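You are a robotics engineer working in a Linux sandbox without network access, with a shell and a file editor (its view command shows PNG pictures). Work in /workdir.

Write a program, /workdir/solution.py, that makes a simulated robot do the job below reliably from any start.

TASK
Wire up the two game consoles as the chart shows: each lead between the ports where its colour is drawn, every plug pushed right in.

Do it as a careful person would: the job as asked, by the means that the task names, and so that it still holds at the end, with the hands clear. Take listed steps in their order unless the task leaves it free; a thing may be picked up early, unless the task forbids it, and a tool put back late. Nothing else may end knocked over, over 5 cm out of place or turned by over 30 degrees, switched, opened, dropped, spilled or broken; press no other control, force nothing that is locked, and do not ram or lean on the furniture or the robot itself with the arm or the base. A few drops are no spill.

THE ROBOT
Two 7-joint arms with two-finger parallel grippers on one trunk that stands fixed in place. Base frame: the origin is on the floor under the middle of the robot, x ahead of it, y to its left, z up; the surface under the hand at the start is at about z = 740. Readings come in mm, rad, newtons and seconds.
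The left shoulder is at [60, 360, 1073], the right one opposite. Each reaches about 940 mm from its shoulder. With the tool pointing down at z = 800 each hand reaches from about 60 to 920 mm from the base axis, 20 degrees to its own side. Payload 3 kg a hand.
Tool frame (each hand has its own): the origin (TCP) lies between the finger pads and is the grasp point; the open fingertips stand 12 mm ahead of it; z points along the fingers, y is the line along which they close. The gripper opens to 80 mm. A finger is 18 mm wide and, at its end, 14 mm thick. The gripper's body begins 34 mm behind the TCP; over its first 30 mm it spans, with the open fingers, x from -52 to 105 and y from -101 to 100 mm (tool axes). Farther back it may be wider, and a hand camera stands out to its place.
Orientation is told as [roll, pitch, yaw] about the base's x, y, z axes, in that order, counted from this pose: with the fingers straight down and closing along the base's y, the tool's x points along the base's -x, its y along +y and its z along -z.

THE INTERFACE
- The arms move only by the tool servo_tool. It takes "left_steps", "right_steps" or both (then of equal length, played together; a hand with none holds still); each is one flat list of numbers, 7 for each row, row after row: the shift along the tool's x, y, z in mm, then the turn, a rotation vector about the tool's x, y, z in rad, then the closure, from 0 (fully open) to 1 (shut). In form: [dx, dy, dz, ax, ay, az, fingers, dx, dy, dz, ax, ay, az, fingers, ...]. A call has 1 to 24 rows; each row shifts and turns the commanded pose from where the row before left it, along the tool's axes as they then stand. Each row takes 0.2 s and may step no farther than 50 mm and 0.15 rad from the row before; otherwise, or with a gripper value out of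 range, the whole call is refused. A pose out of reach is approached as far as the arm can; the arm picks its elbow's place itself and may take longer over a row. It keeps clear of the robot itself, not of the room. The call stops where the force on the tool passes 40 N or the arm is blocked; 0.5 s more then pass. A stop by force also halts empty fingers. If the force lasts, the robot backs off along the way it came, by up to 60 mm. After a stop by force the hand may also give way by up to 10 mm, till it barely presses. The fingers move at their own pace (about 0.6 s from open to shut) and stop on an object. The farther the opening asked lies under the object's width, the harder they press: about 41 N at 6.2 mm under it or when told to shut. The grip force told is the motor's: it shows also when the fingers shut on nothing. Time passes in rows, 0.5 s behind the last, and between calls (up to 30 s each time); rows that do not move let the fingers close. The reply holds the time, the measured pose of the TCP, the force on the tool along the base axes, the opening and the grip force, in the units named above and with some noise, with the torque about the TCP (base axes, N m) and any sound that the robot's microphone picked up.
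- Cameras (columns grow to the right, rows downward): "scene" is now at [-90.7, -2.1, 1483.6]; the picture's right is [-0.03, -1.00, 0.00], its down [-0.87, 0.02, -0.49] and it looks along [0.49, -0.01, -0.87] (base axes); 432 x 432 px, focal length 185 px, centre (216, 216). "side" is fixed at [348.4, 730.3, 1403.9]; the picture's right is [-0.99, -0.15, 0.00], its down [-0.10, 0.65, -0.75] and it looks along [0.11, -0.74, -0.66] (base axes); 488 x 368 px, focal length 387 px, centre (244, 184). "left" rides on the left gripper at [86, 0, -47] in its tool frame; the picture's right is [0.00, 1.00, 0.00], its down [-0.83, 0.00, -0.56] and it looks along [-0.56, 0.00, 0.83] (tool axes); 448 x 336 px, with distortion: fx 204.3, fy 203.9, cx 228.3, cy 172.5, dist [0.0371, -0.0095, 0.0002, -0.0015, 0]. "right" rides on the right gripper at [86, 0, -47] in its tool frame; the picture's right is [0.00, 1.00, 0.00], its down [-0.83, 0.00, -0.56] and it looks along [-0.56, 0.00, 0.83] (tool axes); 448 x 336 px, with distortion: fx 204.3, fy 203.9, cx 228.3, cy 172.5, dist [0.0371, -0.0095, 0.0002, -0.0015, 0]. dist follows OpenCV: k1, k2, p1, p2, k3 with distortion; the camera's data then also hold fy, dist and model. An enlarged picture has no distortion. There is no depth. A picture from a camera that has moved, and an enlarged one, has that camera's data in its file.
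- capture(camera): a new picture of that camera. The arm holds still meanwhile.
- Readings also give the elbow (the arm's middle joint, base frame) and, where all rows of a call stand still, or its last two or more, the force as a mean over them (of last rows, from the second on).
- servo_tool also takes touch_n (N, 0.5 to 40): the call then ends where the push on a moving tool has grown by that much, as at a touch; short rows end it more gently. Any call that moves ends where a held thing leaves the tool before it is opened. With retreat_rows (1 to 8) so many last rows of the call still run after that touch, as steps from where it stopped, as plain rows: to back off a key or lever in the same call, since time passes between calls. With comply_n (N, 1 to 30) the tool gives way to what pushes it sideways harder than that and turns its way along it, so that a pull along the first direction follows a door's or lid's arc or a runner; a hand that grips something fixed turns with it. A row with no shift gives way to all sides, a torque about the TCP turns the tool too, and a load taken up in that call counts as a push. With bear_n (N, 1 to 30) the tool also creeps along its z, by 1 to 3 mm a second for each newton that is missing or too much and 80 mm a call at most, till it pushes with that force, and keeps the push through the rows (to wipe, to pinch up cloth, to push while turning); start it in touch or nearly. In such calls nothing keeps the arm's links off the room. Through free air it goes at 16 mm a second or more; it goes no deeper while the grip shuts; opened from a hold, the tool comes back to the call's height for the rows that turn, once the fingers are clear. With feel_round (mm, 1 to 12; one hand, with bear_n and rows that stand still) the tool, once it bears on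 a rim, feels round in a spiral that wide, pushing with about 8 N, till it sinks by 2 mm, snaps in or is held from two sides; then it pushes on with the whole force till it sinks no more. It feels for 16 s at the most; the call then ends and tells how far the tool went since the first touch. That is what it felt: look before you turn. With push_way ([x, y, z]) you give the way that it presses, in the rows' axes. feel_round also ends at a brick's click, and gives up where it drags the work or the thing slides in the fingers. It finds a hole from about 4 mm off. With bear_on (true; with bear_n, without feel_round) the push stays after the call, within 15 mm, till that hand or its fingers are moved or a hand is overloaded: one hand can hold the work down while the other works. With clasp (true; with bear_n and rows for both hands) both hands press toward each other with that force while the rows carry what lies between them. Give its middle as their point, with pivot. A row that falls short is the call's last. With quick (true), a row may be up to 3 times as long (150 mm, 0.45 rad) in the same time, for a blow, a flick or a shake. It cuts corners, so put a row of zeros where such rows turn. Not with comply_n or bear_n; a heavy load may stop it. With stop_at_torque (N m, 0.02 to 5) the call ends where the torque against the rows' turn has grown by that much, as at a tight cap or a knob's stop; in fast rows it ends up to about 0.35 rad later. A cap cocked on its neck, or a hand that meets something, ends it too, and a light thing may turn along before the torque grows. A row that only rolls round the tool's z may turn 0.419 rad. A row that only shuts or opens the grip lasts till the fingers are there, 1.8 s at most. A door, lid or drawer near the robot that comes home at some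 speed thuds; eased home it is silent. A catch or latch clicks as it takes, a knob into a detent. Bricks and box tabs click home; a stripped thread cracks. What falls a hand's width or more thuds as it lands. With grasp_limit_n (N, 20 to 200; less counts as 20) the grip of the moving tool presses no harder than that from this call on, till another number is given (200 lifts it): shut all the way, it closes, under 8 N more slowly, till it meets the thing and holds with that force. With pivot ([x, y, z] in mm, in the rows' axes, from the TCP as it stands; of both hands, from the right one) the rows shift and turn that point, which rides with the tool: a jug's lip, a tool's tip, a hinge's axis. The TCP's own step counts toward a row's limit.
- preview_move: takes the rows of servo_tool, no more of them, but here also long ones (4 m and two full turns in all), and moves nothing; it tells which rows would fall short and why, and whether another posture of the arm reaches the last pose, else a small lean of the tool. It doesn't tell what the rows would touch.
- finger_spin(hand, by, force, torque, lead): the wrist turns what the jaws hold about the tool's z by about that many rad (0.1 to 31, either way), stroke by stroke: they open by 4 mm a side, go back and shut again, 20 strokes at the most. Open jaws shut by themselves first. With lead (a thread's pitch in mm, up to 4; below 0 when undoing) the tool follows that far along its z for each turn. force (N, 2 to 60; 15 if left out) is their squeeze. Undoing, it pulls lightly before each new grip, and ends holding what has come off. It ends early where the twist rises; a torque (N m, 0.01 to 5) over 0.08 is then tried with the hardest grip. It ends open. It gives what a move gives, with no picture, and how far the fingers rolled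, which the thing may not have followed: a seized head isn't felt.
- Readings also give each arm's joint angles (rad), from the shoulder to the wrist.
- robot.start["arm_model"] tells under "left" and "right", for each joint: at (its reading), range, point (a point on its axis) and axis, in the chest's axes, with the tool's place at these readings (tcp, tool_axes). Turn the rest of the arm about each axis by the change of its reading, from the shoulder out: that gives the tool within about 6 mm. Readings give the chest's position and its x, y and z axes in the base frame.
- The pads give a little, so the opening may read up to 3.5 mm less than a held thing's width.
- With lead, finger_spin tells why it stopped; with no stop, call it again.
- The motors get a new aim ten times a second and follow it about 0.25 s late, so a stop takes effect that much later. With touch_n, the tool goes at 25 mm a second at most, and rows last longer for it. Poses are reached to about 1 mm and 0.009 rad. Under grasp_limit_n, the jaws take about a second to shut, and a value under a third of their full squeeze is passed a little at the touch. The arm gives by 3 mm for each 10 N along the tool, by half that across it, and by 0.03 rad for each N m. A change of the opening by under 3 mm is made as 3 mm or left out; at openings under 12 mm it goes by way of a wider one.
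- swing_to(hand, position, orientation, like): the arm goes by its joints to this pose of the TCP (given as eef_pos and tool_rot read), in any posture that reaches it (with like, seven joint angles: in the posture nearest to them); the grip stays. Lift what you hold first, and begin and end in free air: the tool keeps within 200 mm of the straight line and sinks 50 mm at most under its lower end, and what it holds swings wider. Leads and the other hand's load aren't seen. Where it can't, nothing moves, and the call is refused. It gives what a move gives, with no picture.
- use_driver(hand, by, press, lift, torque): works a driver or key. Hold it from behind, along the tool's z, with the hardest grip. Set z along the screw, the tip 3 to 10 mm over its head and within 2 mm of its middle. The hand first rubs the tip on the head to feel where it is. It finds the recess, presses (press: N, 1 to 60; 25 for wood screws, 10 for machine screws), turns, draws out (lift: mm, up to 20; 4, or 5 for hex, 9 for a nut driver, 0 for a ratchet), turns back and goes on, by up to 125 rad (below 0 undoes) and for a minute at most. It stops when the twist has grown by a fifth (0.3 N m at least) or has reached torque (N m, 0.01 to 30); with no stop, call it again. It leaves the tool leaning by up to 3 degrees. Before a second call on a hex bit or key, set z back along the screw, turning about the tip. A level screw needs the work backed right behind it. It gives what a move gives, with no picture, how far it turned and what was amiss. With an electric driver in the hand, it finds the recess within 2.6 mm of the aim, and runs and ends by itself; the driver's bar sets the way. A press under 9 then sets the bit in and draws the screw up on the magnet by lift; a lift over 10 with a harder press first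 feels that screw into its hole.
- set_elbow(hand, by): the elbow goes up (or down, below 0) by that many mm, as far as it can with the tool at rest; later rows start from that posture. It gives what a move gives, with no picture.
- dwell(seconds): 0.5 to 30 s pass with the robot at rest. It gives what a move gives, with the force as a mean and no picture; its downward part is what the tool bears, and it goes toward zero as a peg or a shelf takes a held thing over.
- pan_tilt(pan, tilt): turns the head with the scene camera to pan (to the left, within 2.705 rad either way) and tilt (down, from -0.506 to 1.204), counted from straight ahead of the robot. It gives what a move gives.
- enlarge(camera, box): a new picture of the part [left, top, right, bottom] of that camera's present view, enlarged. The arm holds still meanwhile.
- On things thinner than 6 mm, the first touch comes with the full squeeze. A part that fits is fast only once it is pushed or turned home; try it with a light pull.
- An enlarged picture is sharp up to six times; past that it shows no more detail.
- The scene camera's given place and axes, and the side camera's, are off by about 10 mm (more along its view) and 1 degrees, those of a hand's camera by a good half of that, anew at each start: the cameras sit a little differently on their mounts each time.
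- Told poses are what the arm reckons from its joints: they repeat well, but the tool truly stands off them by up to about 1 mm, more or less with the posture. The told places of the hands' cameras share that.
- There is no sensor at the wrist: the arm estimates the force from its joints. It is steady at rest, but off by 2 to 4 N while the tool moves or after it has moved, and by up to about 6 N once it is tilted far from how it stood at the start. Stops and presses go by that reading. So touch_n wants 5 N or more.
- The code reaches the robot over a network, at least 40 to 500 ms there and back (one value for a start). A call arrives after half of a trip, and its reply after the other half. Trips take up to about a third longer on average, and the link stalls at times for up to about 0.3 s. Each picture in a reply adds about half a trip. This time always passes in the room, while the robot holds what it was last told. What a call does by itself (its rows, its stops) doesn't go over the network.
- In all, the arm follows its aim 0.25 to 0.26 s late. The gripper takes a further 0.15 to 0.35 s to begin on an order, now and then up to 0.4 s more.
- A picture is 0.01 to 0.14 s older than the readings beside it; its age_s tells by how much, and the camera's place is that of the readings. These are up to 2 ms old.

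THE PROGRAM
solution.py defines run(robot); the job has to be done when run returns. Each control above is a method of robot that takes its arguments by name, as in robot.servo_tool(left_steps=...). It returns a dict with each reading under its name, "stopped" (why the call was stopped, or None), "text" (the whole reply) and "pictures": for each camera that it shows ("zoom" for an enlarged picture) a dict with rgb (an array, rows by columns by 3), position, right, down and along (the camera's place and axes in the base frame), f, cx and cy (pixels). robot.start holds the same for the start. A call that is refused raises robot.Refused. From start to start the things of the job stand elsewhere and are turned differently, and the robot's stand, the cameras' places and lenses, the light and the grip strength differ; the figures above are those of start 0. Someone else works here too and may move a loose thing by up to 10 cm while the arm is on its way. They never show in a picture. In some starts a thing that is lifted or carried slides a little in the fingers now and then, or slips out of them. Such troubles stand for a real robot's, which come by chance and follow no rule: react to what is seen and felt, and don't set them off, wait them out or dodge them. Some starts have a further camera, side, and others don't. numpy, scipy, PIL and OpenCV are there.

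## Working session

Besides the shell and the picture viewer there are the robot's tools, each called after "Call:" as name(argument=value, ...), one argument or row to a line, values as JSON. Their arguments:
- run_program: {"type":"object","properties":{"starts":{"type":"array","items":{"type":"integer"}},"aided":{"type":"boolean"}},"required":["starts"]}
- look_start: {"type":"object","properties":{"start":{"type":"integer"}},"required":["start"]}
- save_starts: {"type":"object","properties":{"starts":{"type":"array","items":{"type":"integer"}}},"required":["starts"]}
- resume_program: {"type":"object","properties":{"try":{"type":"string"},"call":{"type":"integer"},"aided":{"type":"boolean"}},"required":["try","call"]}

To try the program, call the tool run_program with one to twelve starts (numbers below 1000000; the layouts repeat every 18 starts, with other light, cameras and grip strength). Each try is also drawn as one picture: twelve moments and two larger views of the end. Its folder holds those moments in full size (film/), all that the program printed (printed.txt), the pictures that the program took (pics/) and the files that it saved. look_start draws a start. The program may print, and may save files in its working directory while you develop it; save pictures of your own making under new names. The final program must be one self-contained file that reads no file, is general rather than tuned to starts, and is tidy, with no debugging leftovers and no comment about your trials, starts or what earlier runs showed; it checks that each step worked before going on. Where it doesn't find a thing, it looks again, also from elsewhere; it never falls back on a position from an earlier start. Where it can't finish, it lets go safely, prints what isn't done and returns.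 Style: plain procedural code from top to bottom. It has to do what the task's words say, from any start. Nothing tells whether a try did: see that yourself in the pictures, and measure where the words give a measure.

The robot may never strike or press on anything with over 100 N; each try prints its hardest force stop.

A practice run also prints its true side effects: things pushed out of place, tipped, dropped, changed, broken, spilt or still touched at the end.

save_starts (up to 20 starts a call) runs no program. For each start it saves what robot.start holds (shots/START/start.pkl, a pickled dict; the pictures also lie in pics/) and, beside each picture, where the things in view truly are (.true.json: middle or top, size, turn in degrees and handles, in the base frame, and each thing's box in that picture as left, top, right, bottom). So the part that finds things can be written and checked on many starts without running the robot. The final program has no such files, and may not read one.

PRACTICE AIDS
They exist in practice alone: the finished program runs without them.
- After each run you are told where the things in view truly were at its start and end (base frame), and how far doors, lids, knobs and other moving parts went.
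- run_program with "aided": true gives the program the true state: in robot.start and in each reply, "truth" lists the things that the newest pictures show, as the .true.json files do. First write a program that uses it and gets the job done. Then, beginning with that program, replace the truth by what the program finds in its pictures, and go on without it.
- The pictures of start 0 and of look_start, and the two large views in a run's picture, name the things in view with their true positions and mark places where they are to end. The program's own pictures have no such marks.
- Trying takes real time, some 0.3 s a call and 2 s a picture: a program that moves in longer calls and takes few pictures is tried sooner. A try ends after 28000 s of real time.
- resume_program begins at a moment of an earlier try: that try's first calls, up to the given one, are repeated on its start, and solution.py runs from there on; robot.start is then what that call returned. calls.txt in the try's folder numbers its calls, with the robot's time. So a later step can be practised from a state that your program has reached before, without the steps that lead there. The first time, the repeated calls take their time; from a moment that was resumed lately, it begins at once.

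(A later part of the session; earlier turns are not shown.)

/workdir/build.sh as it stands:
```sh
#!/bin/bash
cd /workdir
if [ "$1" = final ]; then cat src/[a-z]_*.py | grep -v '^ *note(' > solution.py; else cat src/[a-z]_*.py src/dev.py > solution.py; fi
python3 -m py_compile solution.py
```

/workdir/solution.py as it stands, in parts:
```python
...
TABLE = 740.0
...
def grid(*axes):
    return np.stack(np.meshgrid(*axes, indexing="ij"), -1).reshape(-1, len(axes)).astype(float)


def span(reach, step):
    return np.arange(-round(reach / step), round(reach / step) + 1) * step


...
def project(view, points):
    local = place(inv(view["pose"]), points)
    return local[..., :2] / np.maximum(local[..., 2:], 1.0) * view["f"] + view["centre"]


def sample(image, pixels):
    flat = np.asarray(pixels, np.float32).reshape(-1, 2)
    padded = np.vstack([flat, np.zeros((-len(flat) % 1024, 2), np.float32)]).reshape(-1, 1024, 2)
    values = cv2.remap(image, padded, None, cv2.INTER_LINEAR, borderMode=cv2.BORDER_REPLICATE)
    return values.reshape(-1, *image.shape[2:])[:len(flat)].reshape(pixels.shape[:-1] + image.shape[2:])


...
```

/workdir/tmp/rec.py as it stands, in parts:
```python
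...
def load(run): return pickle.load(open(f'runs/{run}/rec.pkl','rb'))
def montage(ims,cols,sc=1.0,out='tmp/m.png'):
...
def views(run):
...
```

```bash
cd /workdir; cat src/z_run.py src/dev.py; cat tmp/t8.py
```

```text
# ---------------------------------------------------------------- the whole job

def arm_for(arms, y):
    """The arm on the side of y, with the other one out of its way."""
    arm, other = (arms["left"], arms["right"]) if y > 0 else (arms["right"], arms["left"])
    park(other)
    return arm


def prepare(arm):
    """Park a hand and calibrate its camera, before other backgrounds if the first won't do."""
    park(arm)
    x, y, z = tool(arm)[:3, 3]
    for back, turn in ((0, 0), (60, 0.5), (-40, -0.5)):
        try:
            move(arm, hand_frame(x - back, y, z, -back / 200, turn))
            return calibrate(arm)
        except Trouble as trouble:
            print(f"Looking again: {trouble}.")
    raise Trouble(f"the {arm['side']} camera could not be calibrated")


def locate_switch(arms):
    for side, x, y in ((1, 430, -20), (-1, 430, -60), (1, 520, 30), (-1, 360, -20)):
        arm = arm_for(arms, side)
        try:
            move(arm, hand_frame(x, y, 1050))
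            return find_switch(look(arm))
        except Trouble as trouble:
            print(f"Looking again: {trouble}.")
    raise Trouble("the video switch was not found")


def chart_colours(robot, arms, x, y, ports):
    """Read the chart with the head's camera, or else with the left hand's."""
    corners = grid([x + 300], [y - 200, y + 500], [850, 1150])
    for arm in arms.values():
        park(arm)
    for camera, pan, tilt in (("scene", 0, 0.6), ("scene", 0.2, 0.45), ("left", 0, 0.65), ("left", -0.15, 0.75)):
        try:
            if camera == "scene":
                robot.pan_tilt(pan=pan, tilt=tilt)
                scene = make_view(robot.capture(camera="scene")["pictures"]["scene"])
                view = make_view(enlarge(robot, "scene", scene, corners))
            else:
                arm = arm_for(arms, 1)
                move(arm, hand_frame(x - 80, y + 150 - 300 * pan, 1080, tilt, pan))
                view = look(arm, corners)
            colours = read_chart(view, x, y)
            if any(LEADS[colour][0] != port["kind"] for colour, port in zip(colours, ports)):
                raise Trouble("the chart as read does not suit the ports")
            return colours
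        except Trouble as trouble:
            print(f"Looking again: {trouble}.")
    raise Trouble("the chart was not made out")


def attempt(step, arm, thing, devices):
    """Run a step; if it goes wrong, say so and leave the hand empty and free."""
    try:
        step(arm, thing, devices)
    except (Trouble, arm["robot"].Refused) as trouble:
        print(f"At the {thing['name']}: {trouble}.")
        note("TROUBLE", trouble)
        free_hand(arm, devices)


def free_hand(arm, devices):
    try:
        let_go(arm, devices)
    except (Trouble, arm["robot"].Refused) as trouble:
        print(f"While letting go: {trouble}.")
        note("TROUBLE letting go", trouble)


def check_device(arm, device, devices):
    view = survey(arm, device, devices)
    for port in device["ports"]:
        inspect(arm, view, port, devices)


def wire_up(arms, devices, ports):
    """Work through the leads, short ones first, then check every port and go over what is amiss."""
    for _ in range(4):
        for device in devices[::-1]:
            attempt(check_device, arm_for(arms, device["pose"][1, 3]), device, devices)
        if all(port["home"] for port in ports):
            return
        for port in sorted(ports, key=lambda port: list(LEADS).index(port["colour"])):
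            for number in range(4):
                if port["home"]:
                    break
                y = port_pose(port)[1, 3]
                arm = arm_for(arms, -y if number == 3 and abs(y) < 150 else y)
                note("=====", port["name"], port["colour"], arm["side"], number)
                if number > 1:
                    park(arm)
                attempt(connect, arm, port, devices)


def run(robot):
    arms = {side: new_arm(robot, side) for side in ("left", "right")}
    devices, ports = [], []
    try:
        for arm in arms.values():
            prepare(arm)
        x, y = locate_switch(arms)
        devices, ports = lay_out(x, y)
        for port, colour in zip(ports, chart_colours(robot, arms, x, y, ports)):
            port["colour"] = colour
        for port in ports:
            port["mate"] = next(other for other in ports if other is not port and other["colour"] == port["colour"])
        wire_up(arms, devices, ports)
    except (Trouble, robot.Refused) as trouble:
        print(f"Giving up: {trouble}.")
    for arm in arms.values():
        free_hand(arm, devices)
        try:
            park(arm)
        except (Trouble, robot.Refused) as trouble:
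            print(f"While parking: {trouble}.")
    undone = [port["name"] for port in ports if not port["home"]] if ports else ["all ports"]
    print("Not done: " + ", ".join(undone) if undone else "All ten plugs are home.")


# ================= development harness
import pickle as _pickle, traceback as _tb
np.set_printoptions(precision=2, suppress=True, linewidth=220)
_REC = []
_LOG = []
_T = [0]
def note(*a):
    s = ' '.join((f'{x:.2f}' if isinstance(x, (float, np.floating)) else str(x)) for x in a)
    s = f'[{len(_REC)}] ' + s
    if _LOG: _LOG[0].write(s + '\n'); _LOG[0].flush()
    else: _print(s)
class _Rec:
    def __init__(s, robot):
        s.robot, s.start, s.Refused = robot, robot.start, robot.Refused
    def __getattr__(s, name):
        def call(**kw):
            try: r = getattr(s.robot, name)(**kw)
            except s.Refused as e:
                _REC.append((name, kw, str(e))); note('REFUSED', name, e); raise
            _REC.append((name, kw, r)); _T[0] = r.get("clock", _T[0])
            if r.get('stopped'): note('STOPPED', name, r['stopped'])
            for l in r['text'].split('\n'):
                if l.startswith('heard'): note(l)
            return r
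        return call
_FITS = []
_fit_plug = fit_plug
def fit_plug(view, colour, pose, changes, slack, hand=None, **kw):
    out = _fit_plug(view, colour, pose, changes, slack, hand, **kw)
    _FITS.append(dict(call=len(_REC), cam=view['pose'], colour=colour, pose=pose, changes=changes, slack=slack, hand=hand, out=out, kw=kw))
    return out
_print = print
_SAID = []
def print(*a):
    _SAID.append(' '.join(map(str, a)))
    note('SAID', *a) if _LOG else _print(*a)
_run = run
def run(robot):
    _LOG.append(open('log.txt', 'w'))
    try: _run(_Rec(robot))
    except Exception: note(_tb.format_exc()); _print(_tb.format_exc()[-600:])
    _print(len(_SAID) - 1, 'remarks;', _SAID[-1:])
    _pickle.dump((robot.start, _REC), open('rec.pkl', 'wb')); _pickle.dump(_FITS, open('fits.pkl', 'wb'))
import sys; sys.path[:0]=['/workdir','/workdir/tmp']
from solution import *
import solution as S,rec,re
S.note=lambda *a: out.append(a)
for run in sys.argv[1:]:
    V=rec.views(run);devices,ports=lay_out(0,0);sw=devices[2];s=run[9:];n=0
    for l in open(f'runs/{run}/log.txt'):
        m=re.search(r'===== (switch .*?) (\w+) (left|right)',l)
        if m: cur=m[1]
        elif '=====' in l: cur=None
        if 'snap' in l and cur: next(p for p in ports if p['name']==cur)['plugged']=True
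        m=re.match(r'\[(\d+)\] front switch \[(.*?)\] (\S+) (\S+)',l)
        if m and n<11:
            n+=1;x,y=map(float,m[2].split());sw['pose']=frame(x,y,TABLE);out=[]
            try: find_front(V[int(m[1])],sw)
            except Trouble: pass
            o=out[0]
            if n==1: x0=x
            if n>5: s+=' | %4.1f %3.0f > %4.1f %3.0f %.2f %.1f'%(x-x0,100*float(m[3]),o[2][0]-x0,100*o[3],o[4],o[5])
    print(s)
```

```bash
cd /workdir; ./build.sh; cat tmp/rec.py; python3 tmp/t8.py 015_start2 015_start3 015_start5 015_start6 015_start7 015_start8 015_start9 015_start10 015_start13 015_start17 015_start18 015_start1; grep -n "front switch" runs/015_start5/log.txt
```

```text
import pickle,sys,cv2,numpy as np
def load(run): return pickle.load(open(f'runs/{run}/rec.pkl','rb'))
def montage(ims,cols,sc=1.0,out='tmp/m.png'):
    o=[]
    for name,im,flip in ims:
        im=np.clip(im,0,255).astype('u1')
        if im.ndim==2: im=np.dstack([im]*3)
        im=im[...,::-1]
        if flip: im=im[::-1,::-1]
        im=cv2.resize(im.copy(),None,fx=sc,fy=sc,interpolation=cv2.INTER_CUBIC if sc>=1 else cv2.INTER_AREA)
        cv2.putText(im,name,(3,13),0,0.45,(255,0,255),1);o.append(im)
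    H=max(i.shape[0] for i in o);W=max(i.shape[1] for i in o)
    o=[cv2.copyMakeBorder(i,0,H-i.shape[0]+2,0,W-i.shape[1]+2,0) for i in o]
    while len(o)%cols: o.append(o[0]*0)
    cv2.imwrite(out,np.vstack([np.hstack(o[i:i+cols]) for i in range(0,len(o),cols)]))
def views(run):
    sys.path.insert(0,'.')
    import solution as S,re
    st,R=load(run)[:2];out={}
    class Rb: start=st
    arms={h:S.new_arm(Rb,h) for h in('left','right')}
    for l in open(f'runs/{run}/log.txt'):
        m=re.search(r'calib (\w+) \[(.*?)\]',l)
        if m: arms[m[1]]['mount']=arms[m[1]]['mount']@S.frame(*(np.array(m[2].split(),float)/[1,1,1,100,100,100]))
    for i,(n,kw,r) in enumerate(R):
        if isinstance(r,str): continue
        if 'left_eef_pos' in r:
            for a in arms.values(): a['reading']=r
        if n=='enlarge':
            c=kw['camera'];out[i+1]=S.make_view(r['pictures']['zoom'],S.tool(arms[c])@arms[c]['mount'] if c in arms else None)
            out[i+1]['truth']=r.get('truth');out[i+1]['cam']=c
            if c in arms: out[i+1]['tool']=S.tool(arms[c])
    return out
if __name__=='__main__':
    # rec.py run cols scale first last
    st,R=load(sys.argv[1]);a,b=int(sys.argv[4]),int(sys.argv[5])
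    montage([(str(i+1),list(r['pictures'].values())[0]['rgb'],kw.get('camera')!='scene') for i,(n,kw,r) in enumerate(R) if a<=i+1<=b and n in('enlarge','capture')],int(sys.argv[2]),float(sys.argv[3]))
2 | -0.5  -0 > -0.5  -0 0.45 1.0 |  0.7  -0 >  0.6  -0 0.43 0.9 |  0.9  -1 >  0.9  -1 0.43 1.0 |  0.4  -0 >  0.4  -0 0.37 0.8 |  1.8  -1 >  5.5  -0 0.32 0.9 |  0.7  -1 >  0.7  -0 0.37 0.9
3 |  0.3  -0 >  0.3  -0 0.37 0.8 |  2.2  -4 >  2.2  -3 0.40 0.8 |  4.5  -0 >  4.5  -0 0.37 1.0 |  1.4  -0 >  1.5  -0 0.29 0.6 |  1.6   0 >  5.1  -0 0.36 0.9 |  4.0  -1 >  4.1  -1 0.41 1.0
5 |  1.1   0 >  1.2   0 0.45 0.9 |  1.3   0 >  1.4   0 0.40 0.8 | -0.2   1 > -0.2   0 0.41 0.9 |  0.3  -0 >  0.4   0 0.38 0.9 |  0.6   0 >  0.7   0 0.40 0.9 |  0.9   0 >  0.9   0 0.39 0.9
6 |  1.4   0 >  1.2  -0 0.48 1.0 |  3.0  -0 >  3.0  -0 0.37 0.8 |  2.2  -1 >  2.2  -1 0.38 0.8 |  2.3   0 >  6.1  -0 0.35 1.0 |  1.8  -0 >  6.1   0 0.35 1.0
7 |  1.4   1 >  1.4   1 0.44 0.9 |  1.5   1 >  1.6   1 0.39 0.8 |  1.4   0 >  1.5   0 0.46 1.0 |  2.0   0 >  2.0   1 0.39 0.9 |  0.9   1 >  1.0   1 0.38 0.8
8 |  0.0  -0 >  0.1  -0 0.47 0.9 |  0.8  -0 >  0.9  -1 0.37 0.9 | -0.0  -0 >  0.1  -1 0.41 1.0 |  0.4  -1 >  0.4  -2 0.35 0.8 |  0.1  -0 >  0.1  -1 0.39 0.9 |  0.3  -1 >  0.5  -0 0.40 1.0
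9 |  0.4   1 >  0.4   1 0.40 0.8 |  1.0   0 >  1.1   0 0.36 0.8 |  1.6   0 >  1.8   0 0.37 0.8 |  1.1  -1 >  1.3  -1 0.30 0.7 |  0.7  -0 >  0.8  -0 0.30 0.6
10 |  4.8  -2 >  4.7  -2 0.46 0.9 |  7.3  -6 >  6.2  -3 0.40 1.0 |  5.6  -2 >  5.7  -2 0.43 0.9 |  4.7  -2 >  9.2  -2 0.36 1.0 |  5.2  -3 >  9.7  -3 0.37 1.0
13 |  4.9   4 >  5.0   4 0.44 0.9 |  5.3   2 >  9.0   5 0.38 1.0 |  4.4   5 >  9.4   5 0.36 1.0 |  4.8   4 >  4.8   4 0.43 1.0 |  5.2   3 >  5.4   3 0.38 0.8 |  5.3   4 >  5.4   4 0.39 0.9
17 |  0.2  -0 >  0.2  -0 0.50 1.0 |  5.4   1 >  5.4   1 0.43 1.0 |  6.2  -0 >  6.3  -0 0.45 1.0 |  6.2   0 >  6.2   0 0.42 1.0 |  2.7  -0 >  2.8  -0 0.39 0.8 |  6.4   0 >  6.3  -0 0.44 1.0
18 |  2.4  -0 >  2.4  -0 0.40 0.8 |  3.8  -3 >  3.8  -3 0.34 0.7 |  5.9   0 >  5.8  -0 0.40 1.0 |  5.5   0 >  5.6  -0 0.37 0.8 |  1.5  -0 >  1.6  -0 0.36 0.7
1
9:[32] front switch [624.4   11.99] 0.00 0.50 1.00
86:[133] front switch [624.76  10.  ] -0.00 0.50 1.00
104:[162] front switch [625.1  10. ] 0.00 0.50 1.00
109:[165] front switch [624.27   9.51] -0.00 0.50 1.00
131:[196] front switch [624.99  10.  ] 0.00 0.50 1.00
182:[264] front switch [625.54  10.  ] 0.00 0.50 1.00
200:[294] front switch [625.71  10.  ] 0.00 0.37 0.79
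205:[297] front switch [624.16   9.49] 0.01 0.40 0.83
227:[330] front switch [624.73   9.52] -0.00 0.35 0.79
262:[380] front switch [625.02   9.51] 0.00 0.33 0.79
281:[387] front switch [625.28   9.51] 0.00 0.33 0.75
283:[389] front switch [625.96   9.51] 0.00 0.40 0.92
285:[391] front switch [625.34   9.52] -0.00 0.35 0.83
289:[393] front switch [625.01   9.51] 0.00 0.36 0.79
291:[395] front switch [625.11   9.51] 0.00 0.40 0.96
293:[397] front switch [625.94   9.52] 0.00 0.35 0.83
297:[400] front switch [624.87   9.51] 0.00 0.36 0.79
299:[402] front switch [625.45   9.51] 0.00 0.40 0.92
301:[404] front switch [625.07   9.51] 0.00 0.38 0.79
305:[407] front switch [625.44   9.51] 0.00 0.35 0.79
307:[409] front switch [625.78   9.5 ] 0.01 0.43 0.96
321:[423] front switch [625.89  15.48] 0.00 0.34 0.71
323:[425] front switch [625.44  15.47] 0.00 0.41 0.88
325:[427] front switch [625.76  15.48] 0.00 0.30 0.71
345:[438] front switch [625.76  58.09] 0.01 0.27 0.67
347:[440] front switch [626.24  58.08] 0.01 0.39 0.88
349:[442] front switch [624.51  58.09] 0.01 0.28 0.71
353:[445] front switch [626.05  58.09] 0.00 0.30 0.62
355:[447] front switch [625.75  58.08] 0.01 0.40 0.88
357:[449] front switch [625.42  58.08] 0.01 0.27 0.71
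361:[452] front switch [625.73  58.1 ] 0.00 0.28 0.71
363:[454] front switch [625.92  58.09] 0.00 0.40 0.92
365:[456] front switch [627.99  58.19] -0.04 0.24 0.58
369:[460] front switch [624.05  58.09] 0.01 0.25 0.58
371:[462] front switch [625.3   58.11] -0.00 0.41 0.92
373:[464] front switch [625.32  58.1 ] 0.00 0.25 0.75
382:[471] front switch [625.82  58.09] 0.01 0.29 0.67
384:[473] front switch [625.53  58.09] 0.00 0.41 0.88
386:[475] front switch [624.75  58.08] 0.01 0.29 0.79
400:[481] front switch [625.84  58.09] 0.00 0.29 0.62
402:[483] front switch [625.79  58.09] 0.01 0.37 0.92
404:[485] front switch [624.98  58.08] 0.01 0.30 0.71
408:[487] front switch [626.1   58.09] 0.00 0.31 0.58
410:[489] front switch [625.75  58.1 ] 0.00 0.43 0.92
412:[491] front switch [625.51  58.09] 0.01 0.31 0.83
416:[494] front switch [625.28  58.09] 0.01 0.31 0.67
418:[496] front switch [625.29  58.08] 0.01 0.42 0.92
420:[498] front switch [624.82  58.08] 0.01 0.30 0.71
424:[501] front switch [624.89  58.08] 0.01 0.24 0.62
426:[503] front switch [625.22  58.09] 0.00 0.39 0.92
428:[505] front switch [625.09  58.1 ] 0.00 0.24 0.75
```

```bash
cd /workdir; grep -n "front switch" runs/015_start17/log.txt | head -14; grep -n "front switch" runs/015_start18/log.txt | head -14; cat > tmp/sh.py <<'E'
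import sys; sys.path[:0]=['/workdir','/workdir/tmp']
import rec
# sh.py cols scale run:call ...
ims=[];C={}
for a in sys.argv[3:]:
    run,c=a.split(':')
    if run not in C: C[run]=rec.load(run)[1]
    for c in c.split(','):
        n,kw,r=C[run][int(c)-1]
        ims.append((run+' '+c,list(r['pictures'].values())[0]['rgb'],kw.get('camera')!='scene'))
rec.montage(ims,int(sys.argv[1]),float(sys.argv[2]))
E
```

```text
9:[32] front switch [572.94  11.99] 0.00 0.50 1.00
89:[136] front switch [571.95  10.98] 0.01 0.50 1.00
111:[169] front switch [573.33  10.51] -0.00 0.46 1.00
116:[172] front switch [574.32  11.02] -0.00 0.48 1.00
137:[202] front switch [574.48  10.02] -0.00 0.45 1.00
187:[268] front switch [573.11  10.02] -0.00 0.50 1.00
206:[299] front switch [578.35  10.97] 0.01 0.34 0.83
211:[302] front switch [579.19  10.08] -0.00 0.37 0.83
231:[334] front switch [579.15   9.23] 0.00 0.29 0.75
235:[336] front switch [575.65   9.23] -0.00 0.35 0.71
237:[338] front switch [579.39   9.24] 0.00 0.39 0.96
246:[347] front switch [575.17  14.94] -0.00 0.34 0.79
248:[349] front switch [579.47  14.96] -0.01 0.34 0.88
250:[351] front switch [575.36  14.94] -0.00 0.34 0.71
9:[31] front switch [523.13 -40.01] 0.00 0.50 1.00
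97:[152] front switch [524.09 -39.99] -0.00 0.50 1.00
118:[184] front switch [525.23 -39.49] -0.00 0.50 1.00
123:[187] front switch [523.35 -40.47] -0.01 0.48 1.00
143:[216] front switch [525.15 -39.49] -0.00 0.47 0.96
195:[285] front switch [525.52 -40.49] -0.00 0.48 1.00
214:[316] front switch [526.94 -40.43] -0.03 0.31 0.67
219:[319] front switch [529.01 -40.6 ] 0.00 0.32 0.83
246:[355] front switch [528.67 -41.05] 0.00 0.26 0.58
280:[396] front switch [524.63 -41.05] -0.00 0.33 0.75
```

```bash
cd /workdir; python3 tmp/sh.py 3 1.3 015_start17:136,299,302,334,336,338
```

```text
(no output)
```

View /workdir/tmp/m.png

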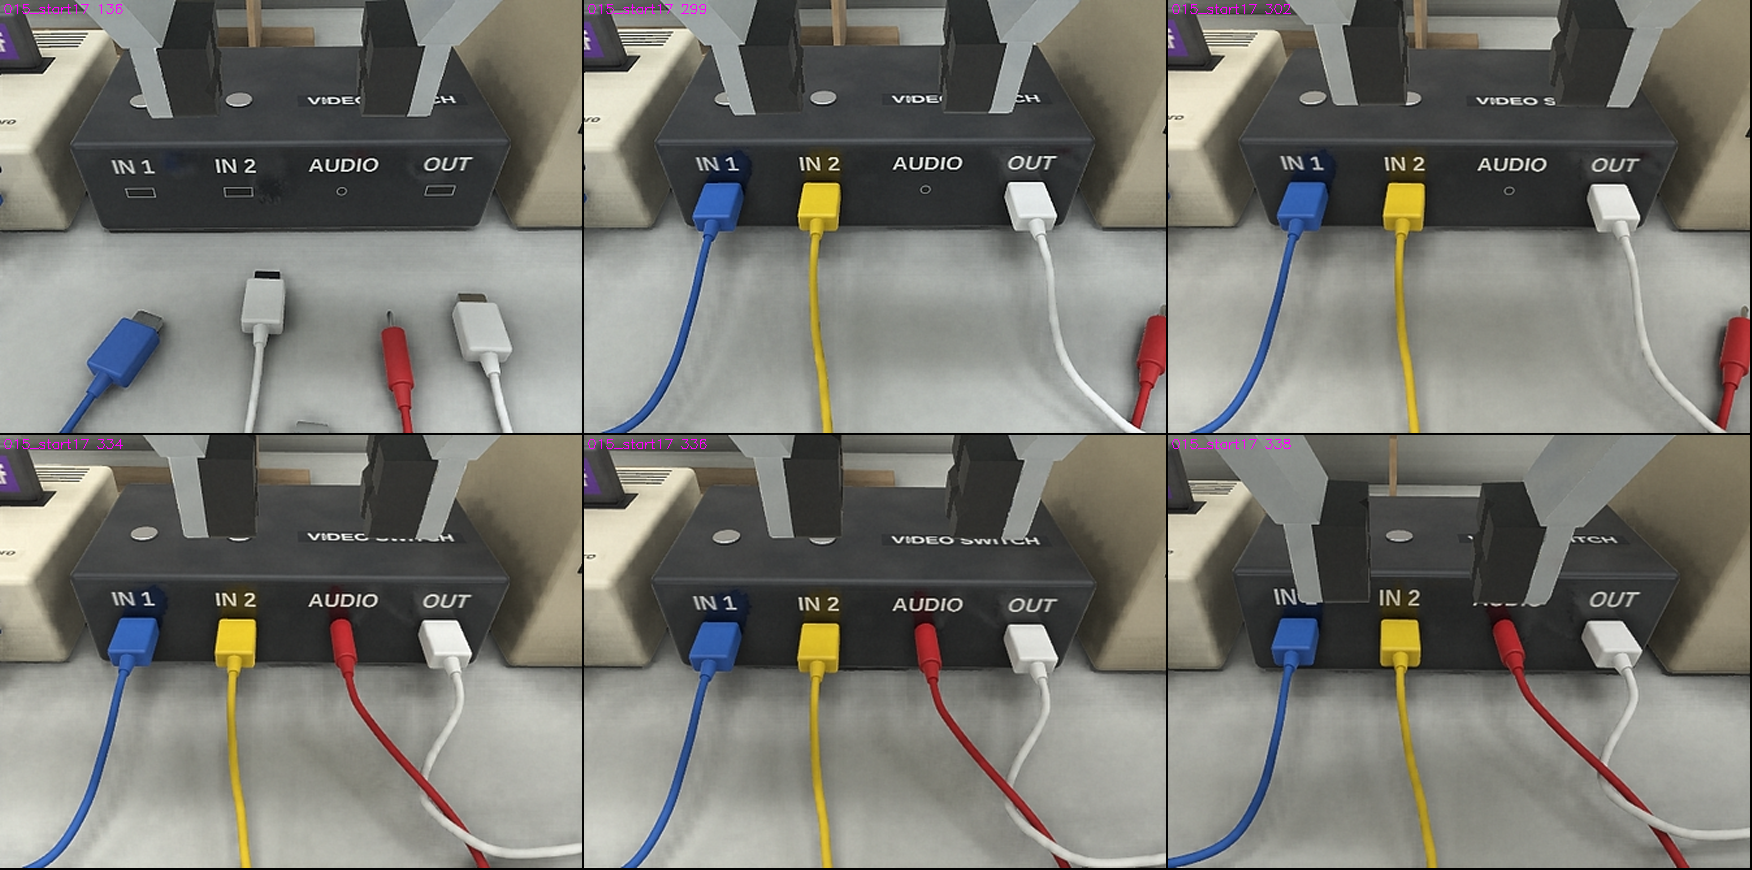

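```bash
cd /workdir; cat > tmp/t9.py <<'E'
import sys; sys.path[:0]=['/workdir','/workdir/tmp']
from solution import *
import solution as S,rec,re
import matplotlib; matplotlib.use('Agg'); import matplotlib.pyplot as plt
runs=sys.argv[1:]
fig,ax=plt.subplots(len(runs),2,figsize=(18,3.2*len(runs)))
for k,run in enumerate(runs):
    V=rec.views(run);n=0
    for l in open(f'runs/{run}/log.txt'):
        m=re.match(r'\[(\d+)\] front switch \[(.*?)\] (\S+) (\S+)',l)
        if m and n<11:
            n+=1;x,y=map(float,m[2].split())
            if n==2: x0,y0=x,y
            if n<2: continue
            v=V[int(m[1])];xs=span(20,0.25)
            ys=np.r_[np.arange(45,70,1.),np.arange(-12,12,1.),np.arange(-70,-45,1.)]
            p=sample(v['light'],project(v,grid(xs+x0,ys+y0,[TABLE]))).reshape(len(xs),-1)
            ax[k,0].plot(xs,np.median(p,1),label=m[1])
            zs=np.arange(55,85,.25)
            p=sample(v['light'],project(v,grid([x0],np.arange(-110,110,2.)+y0,zs+TABLE))).reshape(-1,len(zs))
            ax[k,1].plot(zs,np.median(p,0))
    ax[k,0].legend(fontsize=6);ax[k,0].grid();ax[k,1].grid()
plt.tight_layout();plt.savefig('tmp/m.png',dpi=85)
E
python3 tmp/t9.py 015_start17 015_start18 015_start3 015_start8 2>&1 | tail -3
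```

```text
    import matplotlib; matplotlib.use('Agg'); import matplotlib.pyplot as plt
    ^^^^^^^^^^^^^^^^^
ModuleNotFoundError: No module named 'matplotlib'
```

View /workdir/tmp/m.png

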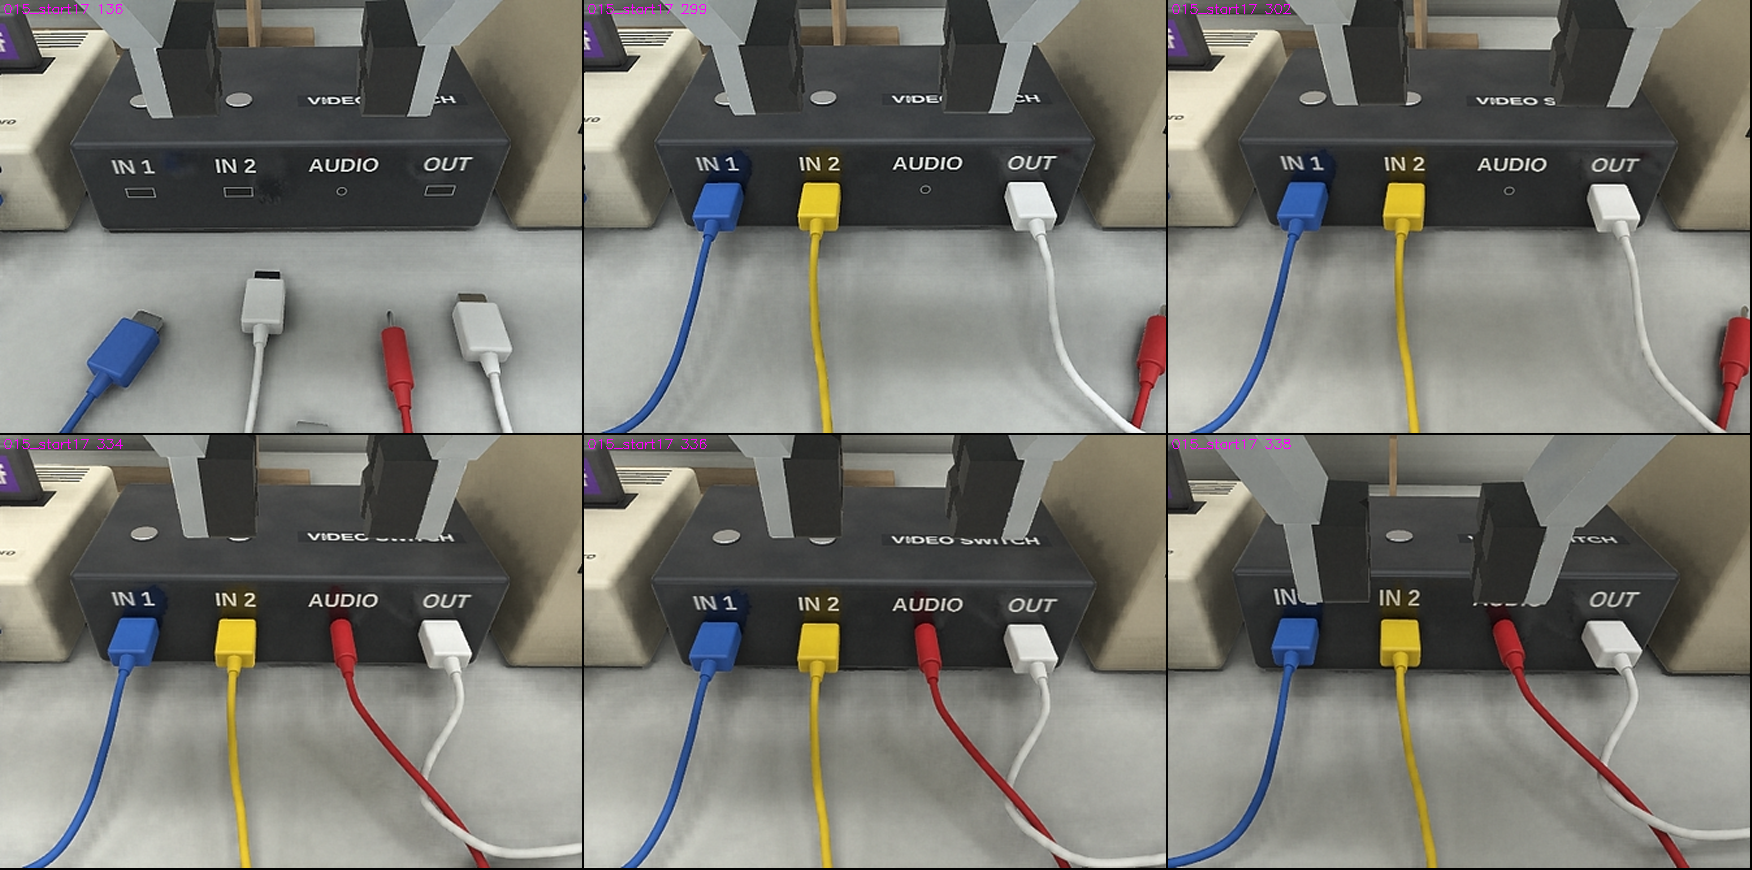

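```bash
cd /workdir; cat > tmp/t9.py <<'E'
import sys; sys.path[:0]=['/workdir','/workdir/tmp']
from solution import *
import solution as S,rec,re
def plot(curves,xs,title):
    im=np.full((260,760,3),255,'u1');lo,hi=3.2,5.5
    X=lambda x:((x-xs[0])/(xs[-1]-xs[0])*740+10)
    for x in np.arange(np.ceil(xs[0]/5)*5,xs[-1]+.1,5): cv2.line(im,(int(X(x)),0),(int(X(x)),259),(220,)*3);cv2.putText(im,'%d'%x,(int(X(x)),255),0,.4,(0,0,0))
    for i,c in enumerate(curves):
        col=cv2.applyColorMap(np.uint8([[255*i/max(len(curves)-1,1)]]),cv2.COLORMAP_JET)[0,0].tolist()
        cv2.polylines(im,[np.int32(np.c_[X(xs),250-(c-lo)/(hi-lo)*245])],False,col,1,cv2.LINE_AA)
    cv2.putText(im,title,(5,15),0,.5,(0,0,0));return im
rows=[]
for k,run in enumerate(sys.argv[1:]):
    V=rec.views(run);n=0;A=[];B=[]
    for l in open(f'runs/{run}/log.txt'):
        m=re.match(r'\[(\d+)\] front switch \[(.*?)\] (\S+) (\S+)',l)
        if m and n<11:
            n+=1;x,y=map(float,m[2].split())
            if n==2: x0,y0=x,y
            if n<2: continue
            v=V[int(m[1])];xs=span(20,0.25)
            ys=np.r_[np.arange(45,70,1.),np.arange(-12,12,1.),np.arange(-70,-45,1.)]
            p=sample(v['light'],project(v,grid(xs+x0,ys+y0,[TABLE]))).reshape(len(xs),-1)
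            A.append(np.median(p,1))
            zs=np.arange(40,85,.25)
            p=sample(v['light'],project(v,grid([x0],np.arange(-110,110,2.)+y0,zs+TABLE))).reshape(-1,len(zs))
            B.append(np.log(np.exp(p).mean(0)))
    rows.append(np.hstack([plot(A,xs,run),plot(B,zs,'z')]))
cv2.imwrite('tmp/m.png',np.vstack(rows))
E
python3 tmp/t9.py 015_start17 015_start18 015_start3 015_start8 2>&1 | tail -3
```

```text
(no output)
```

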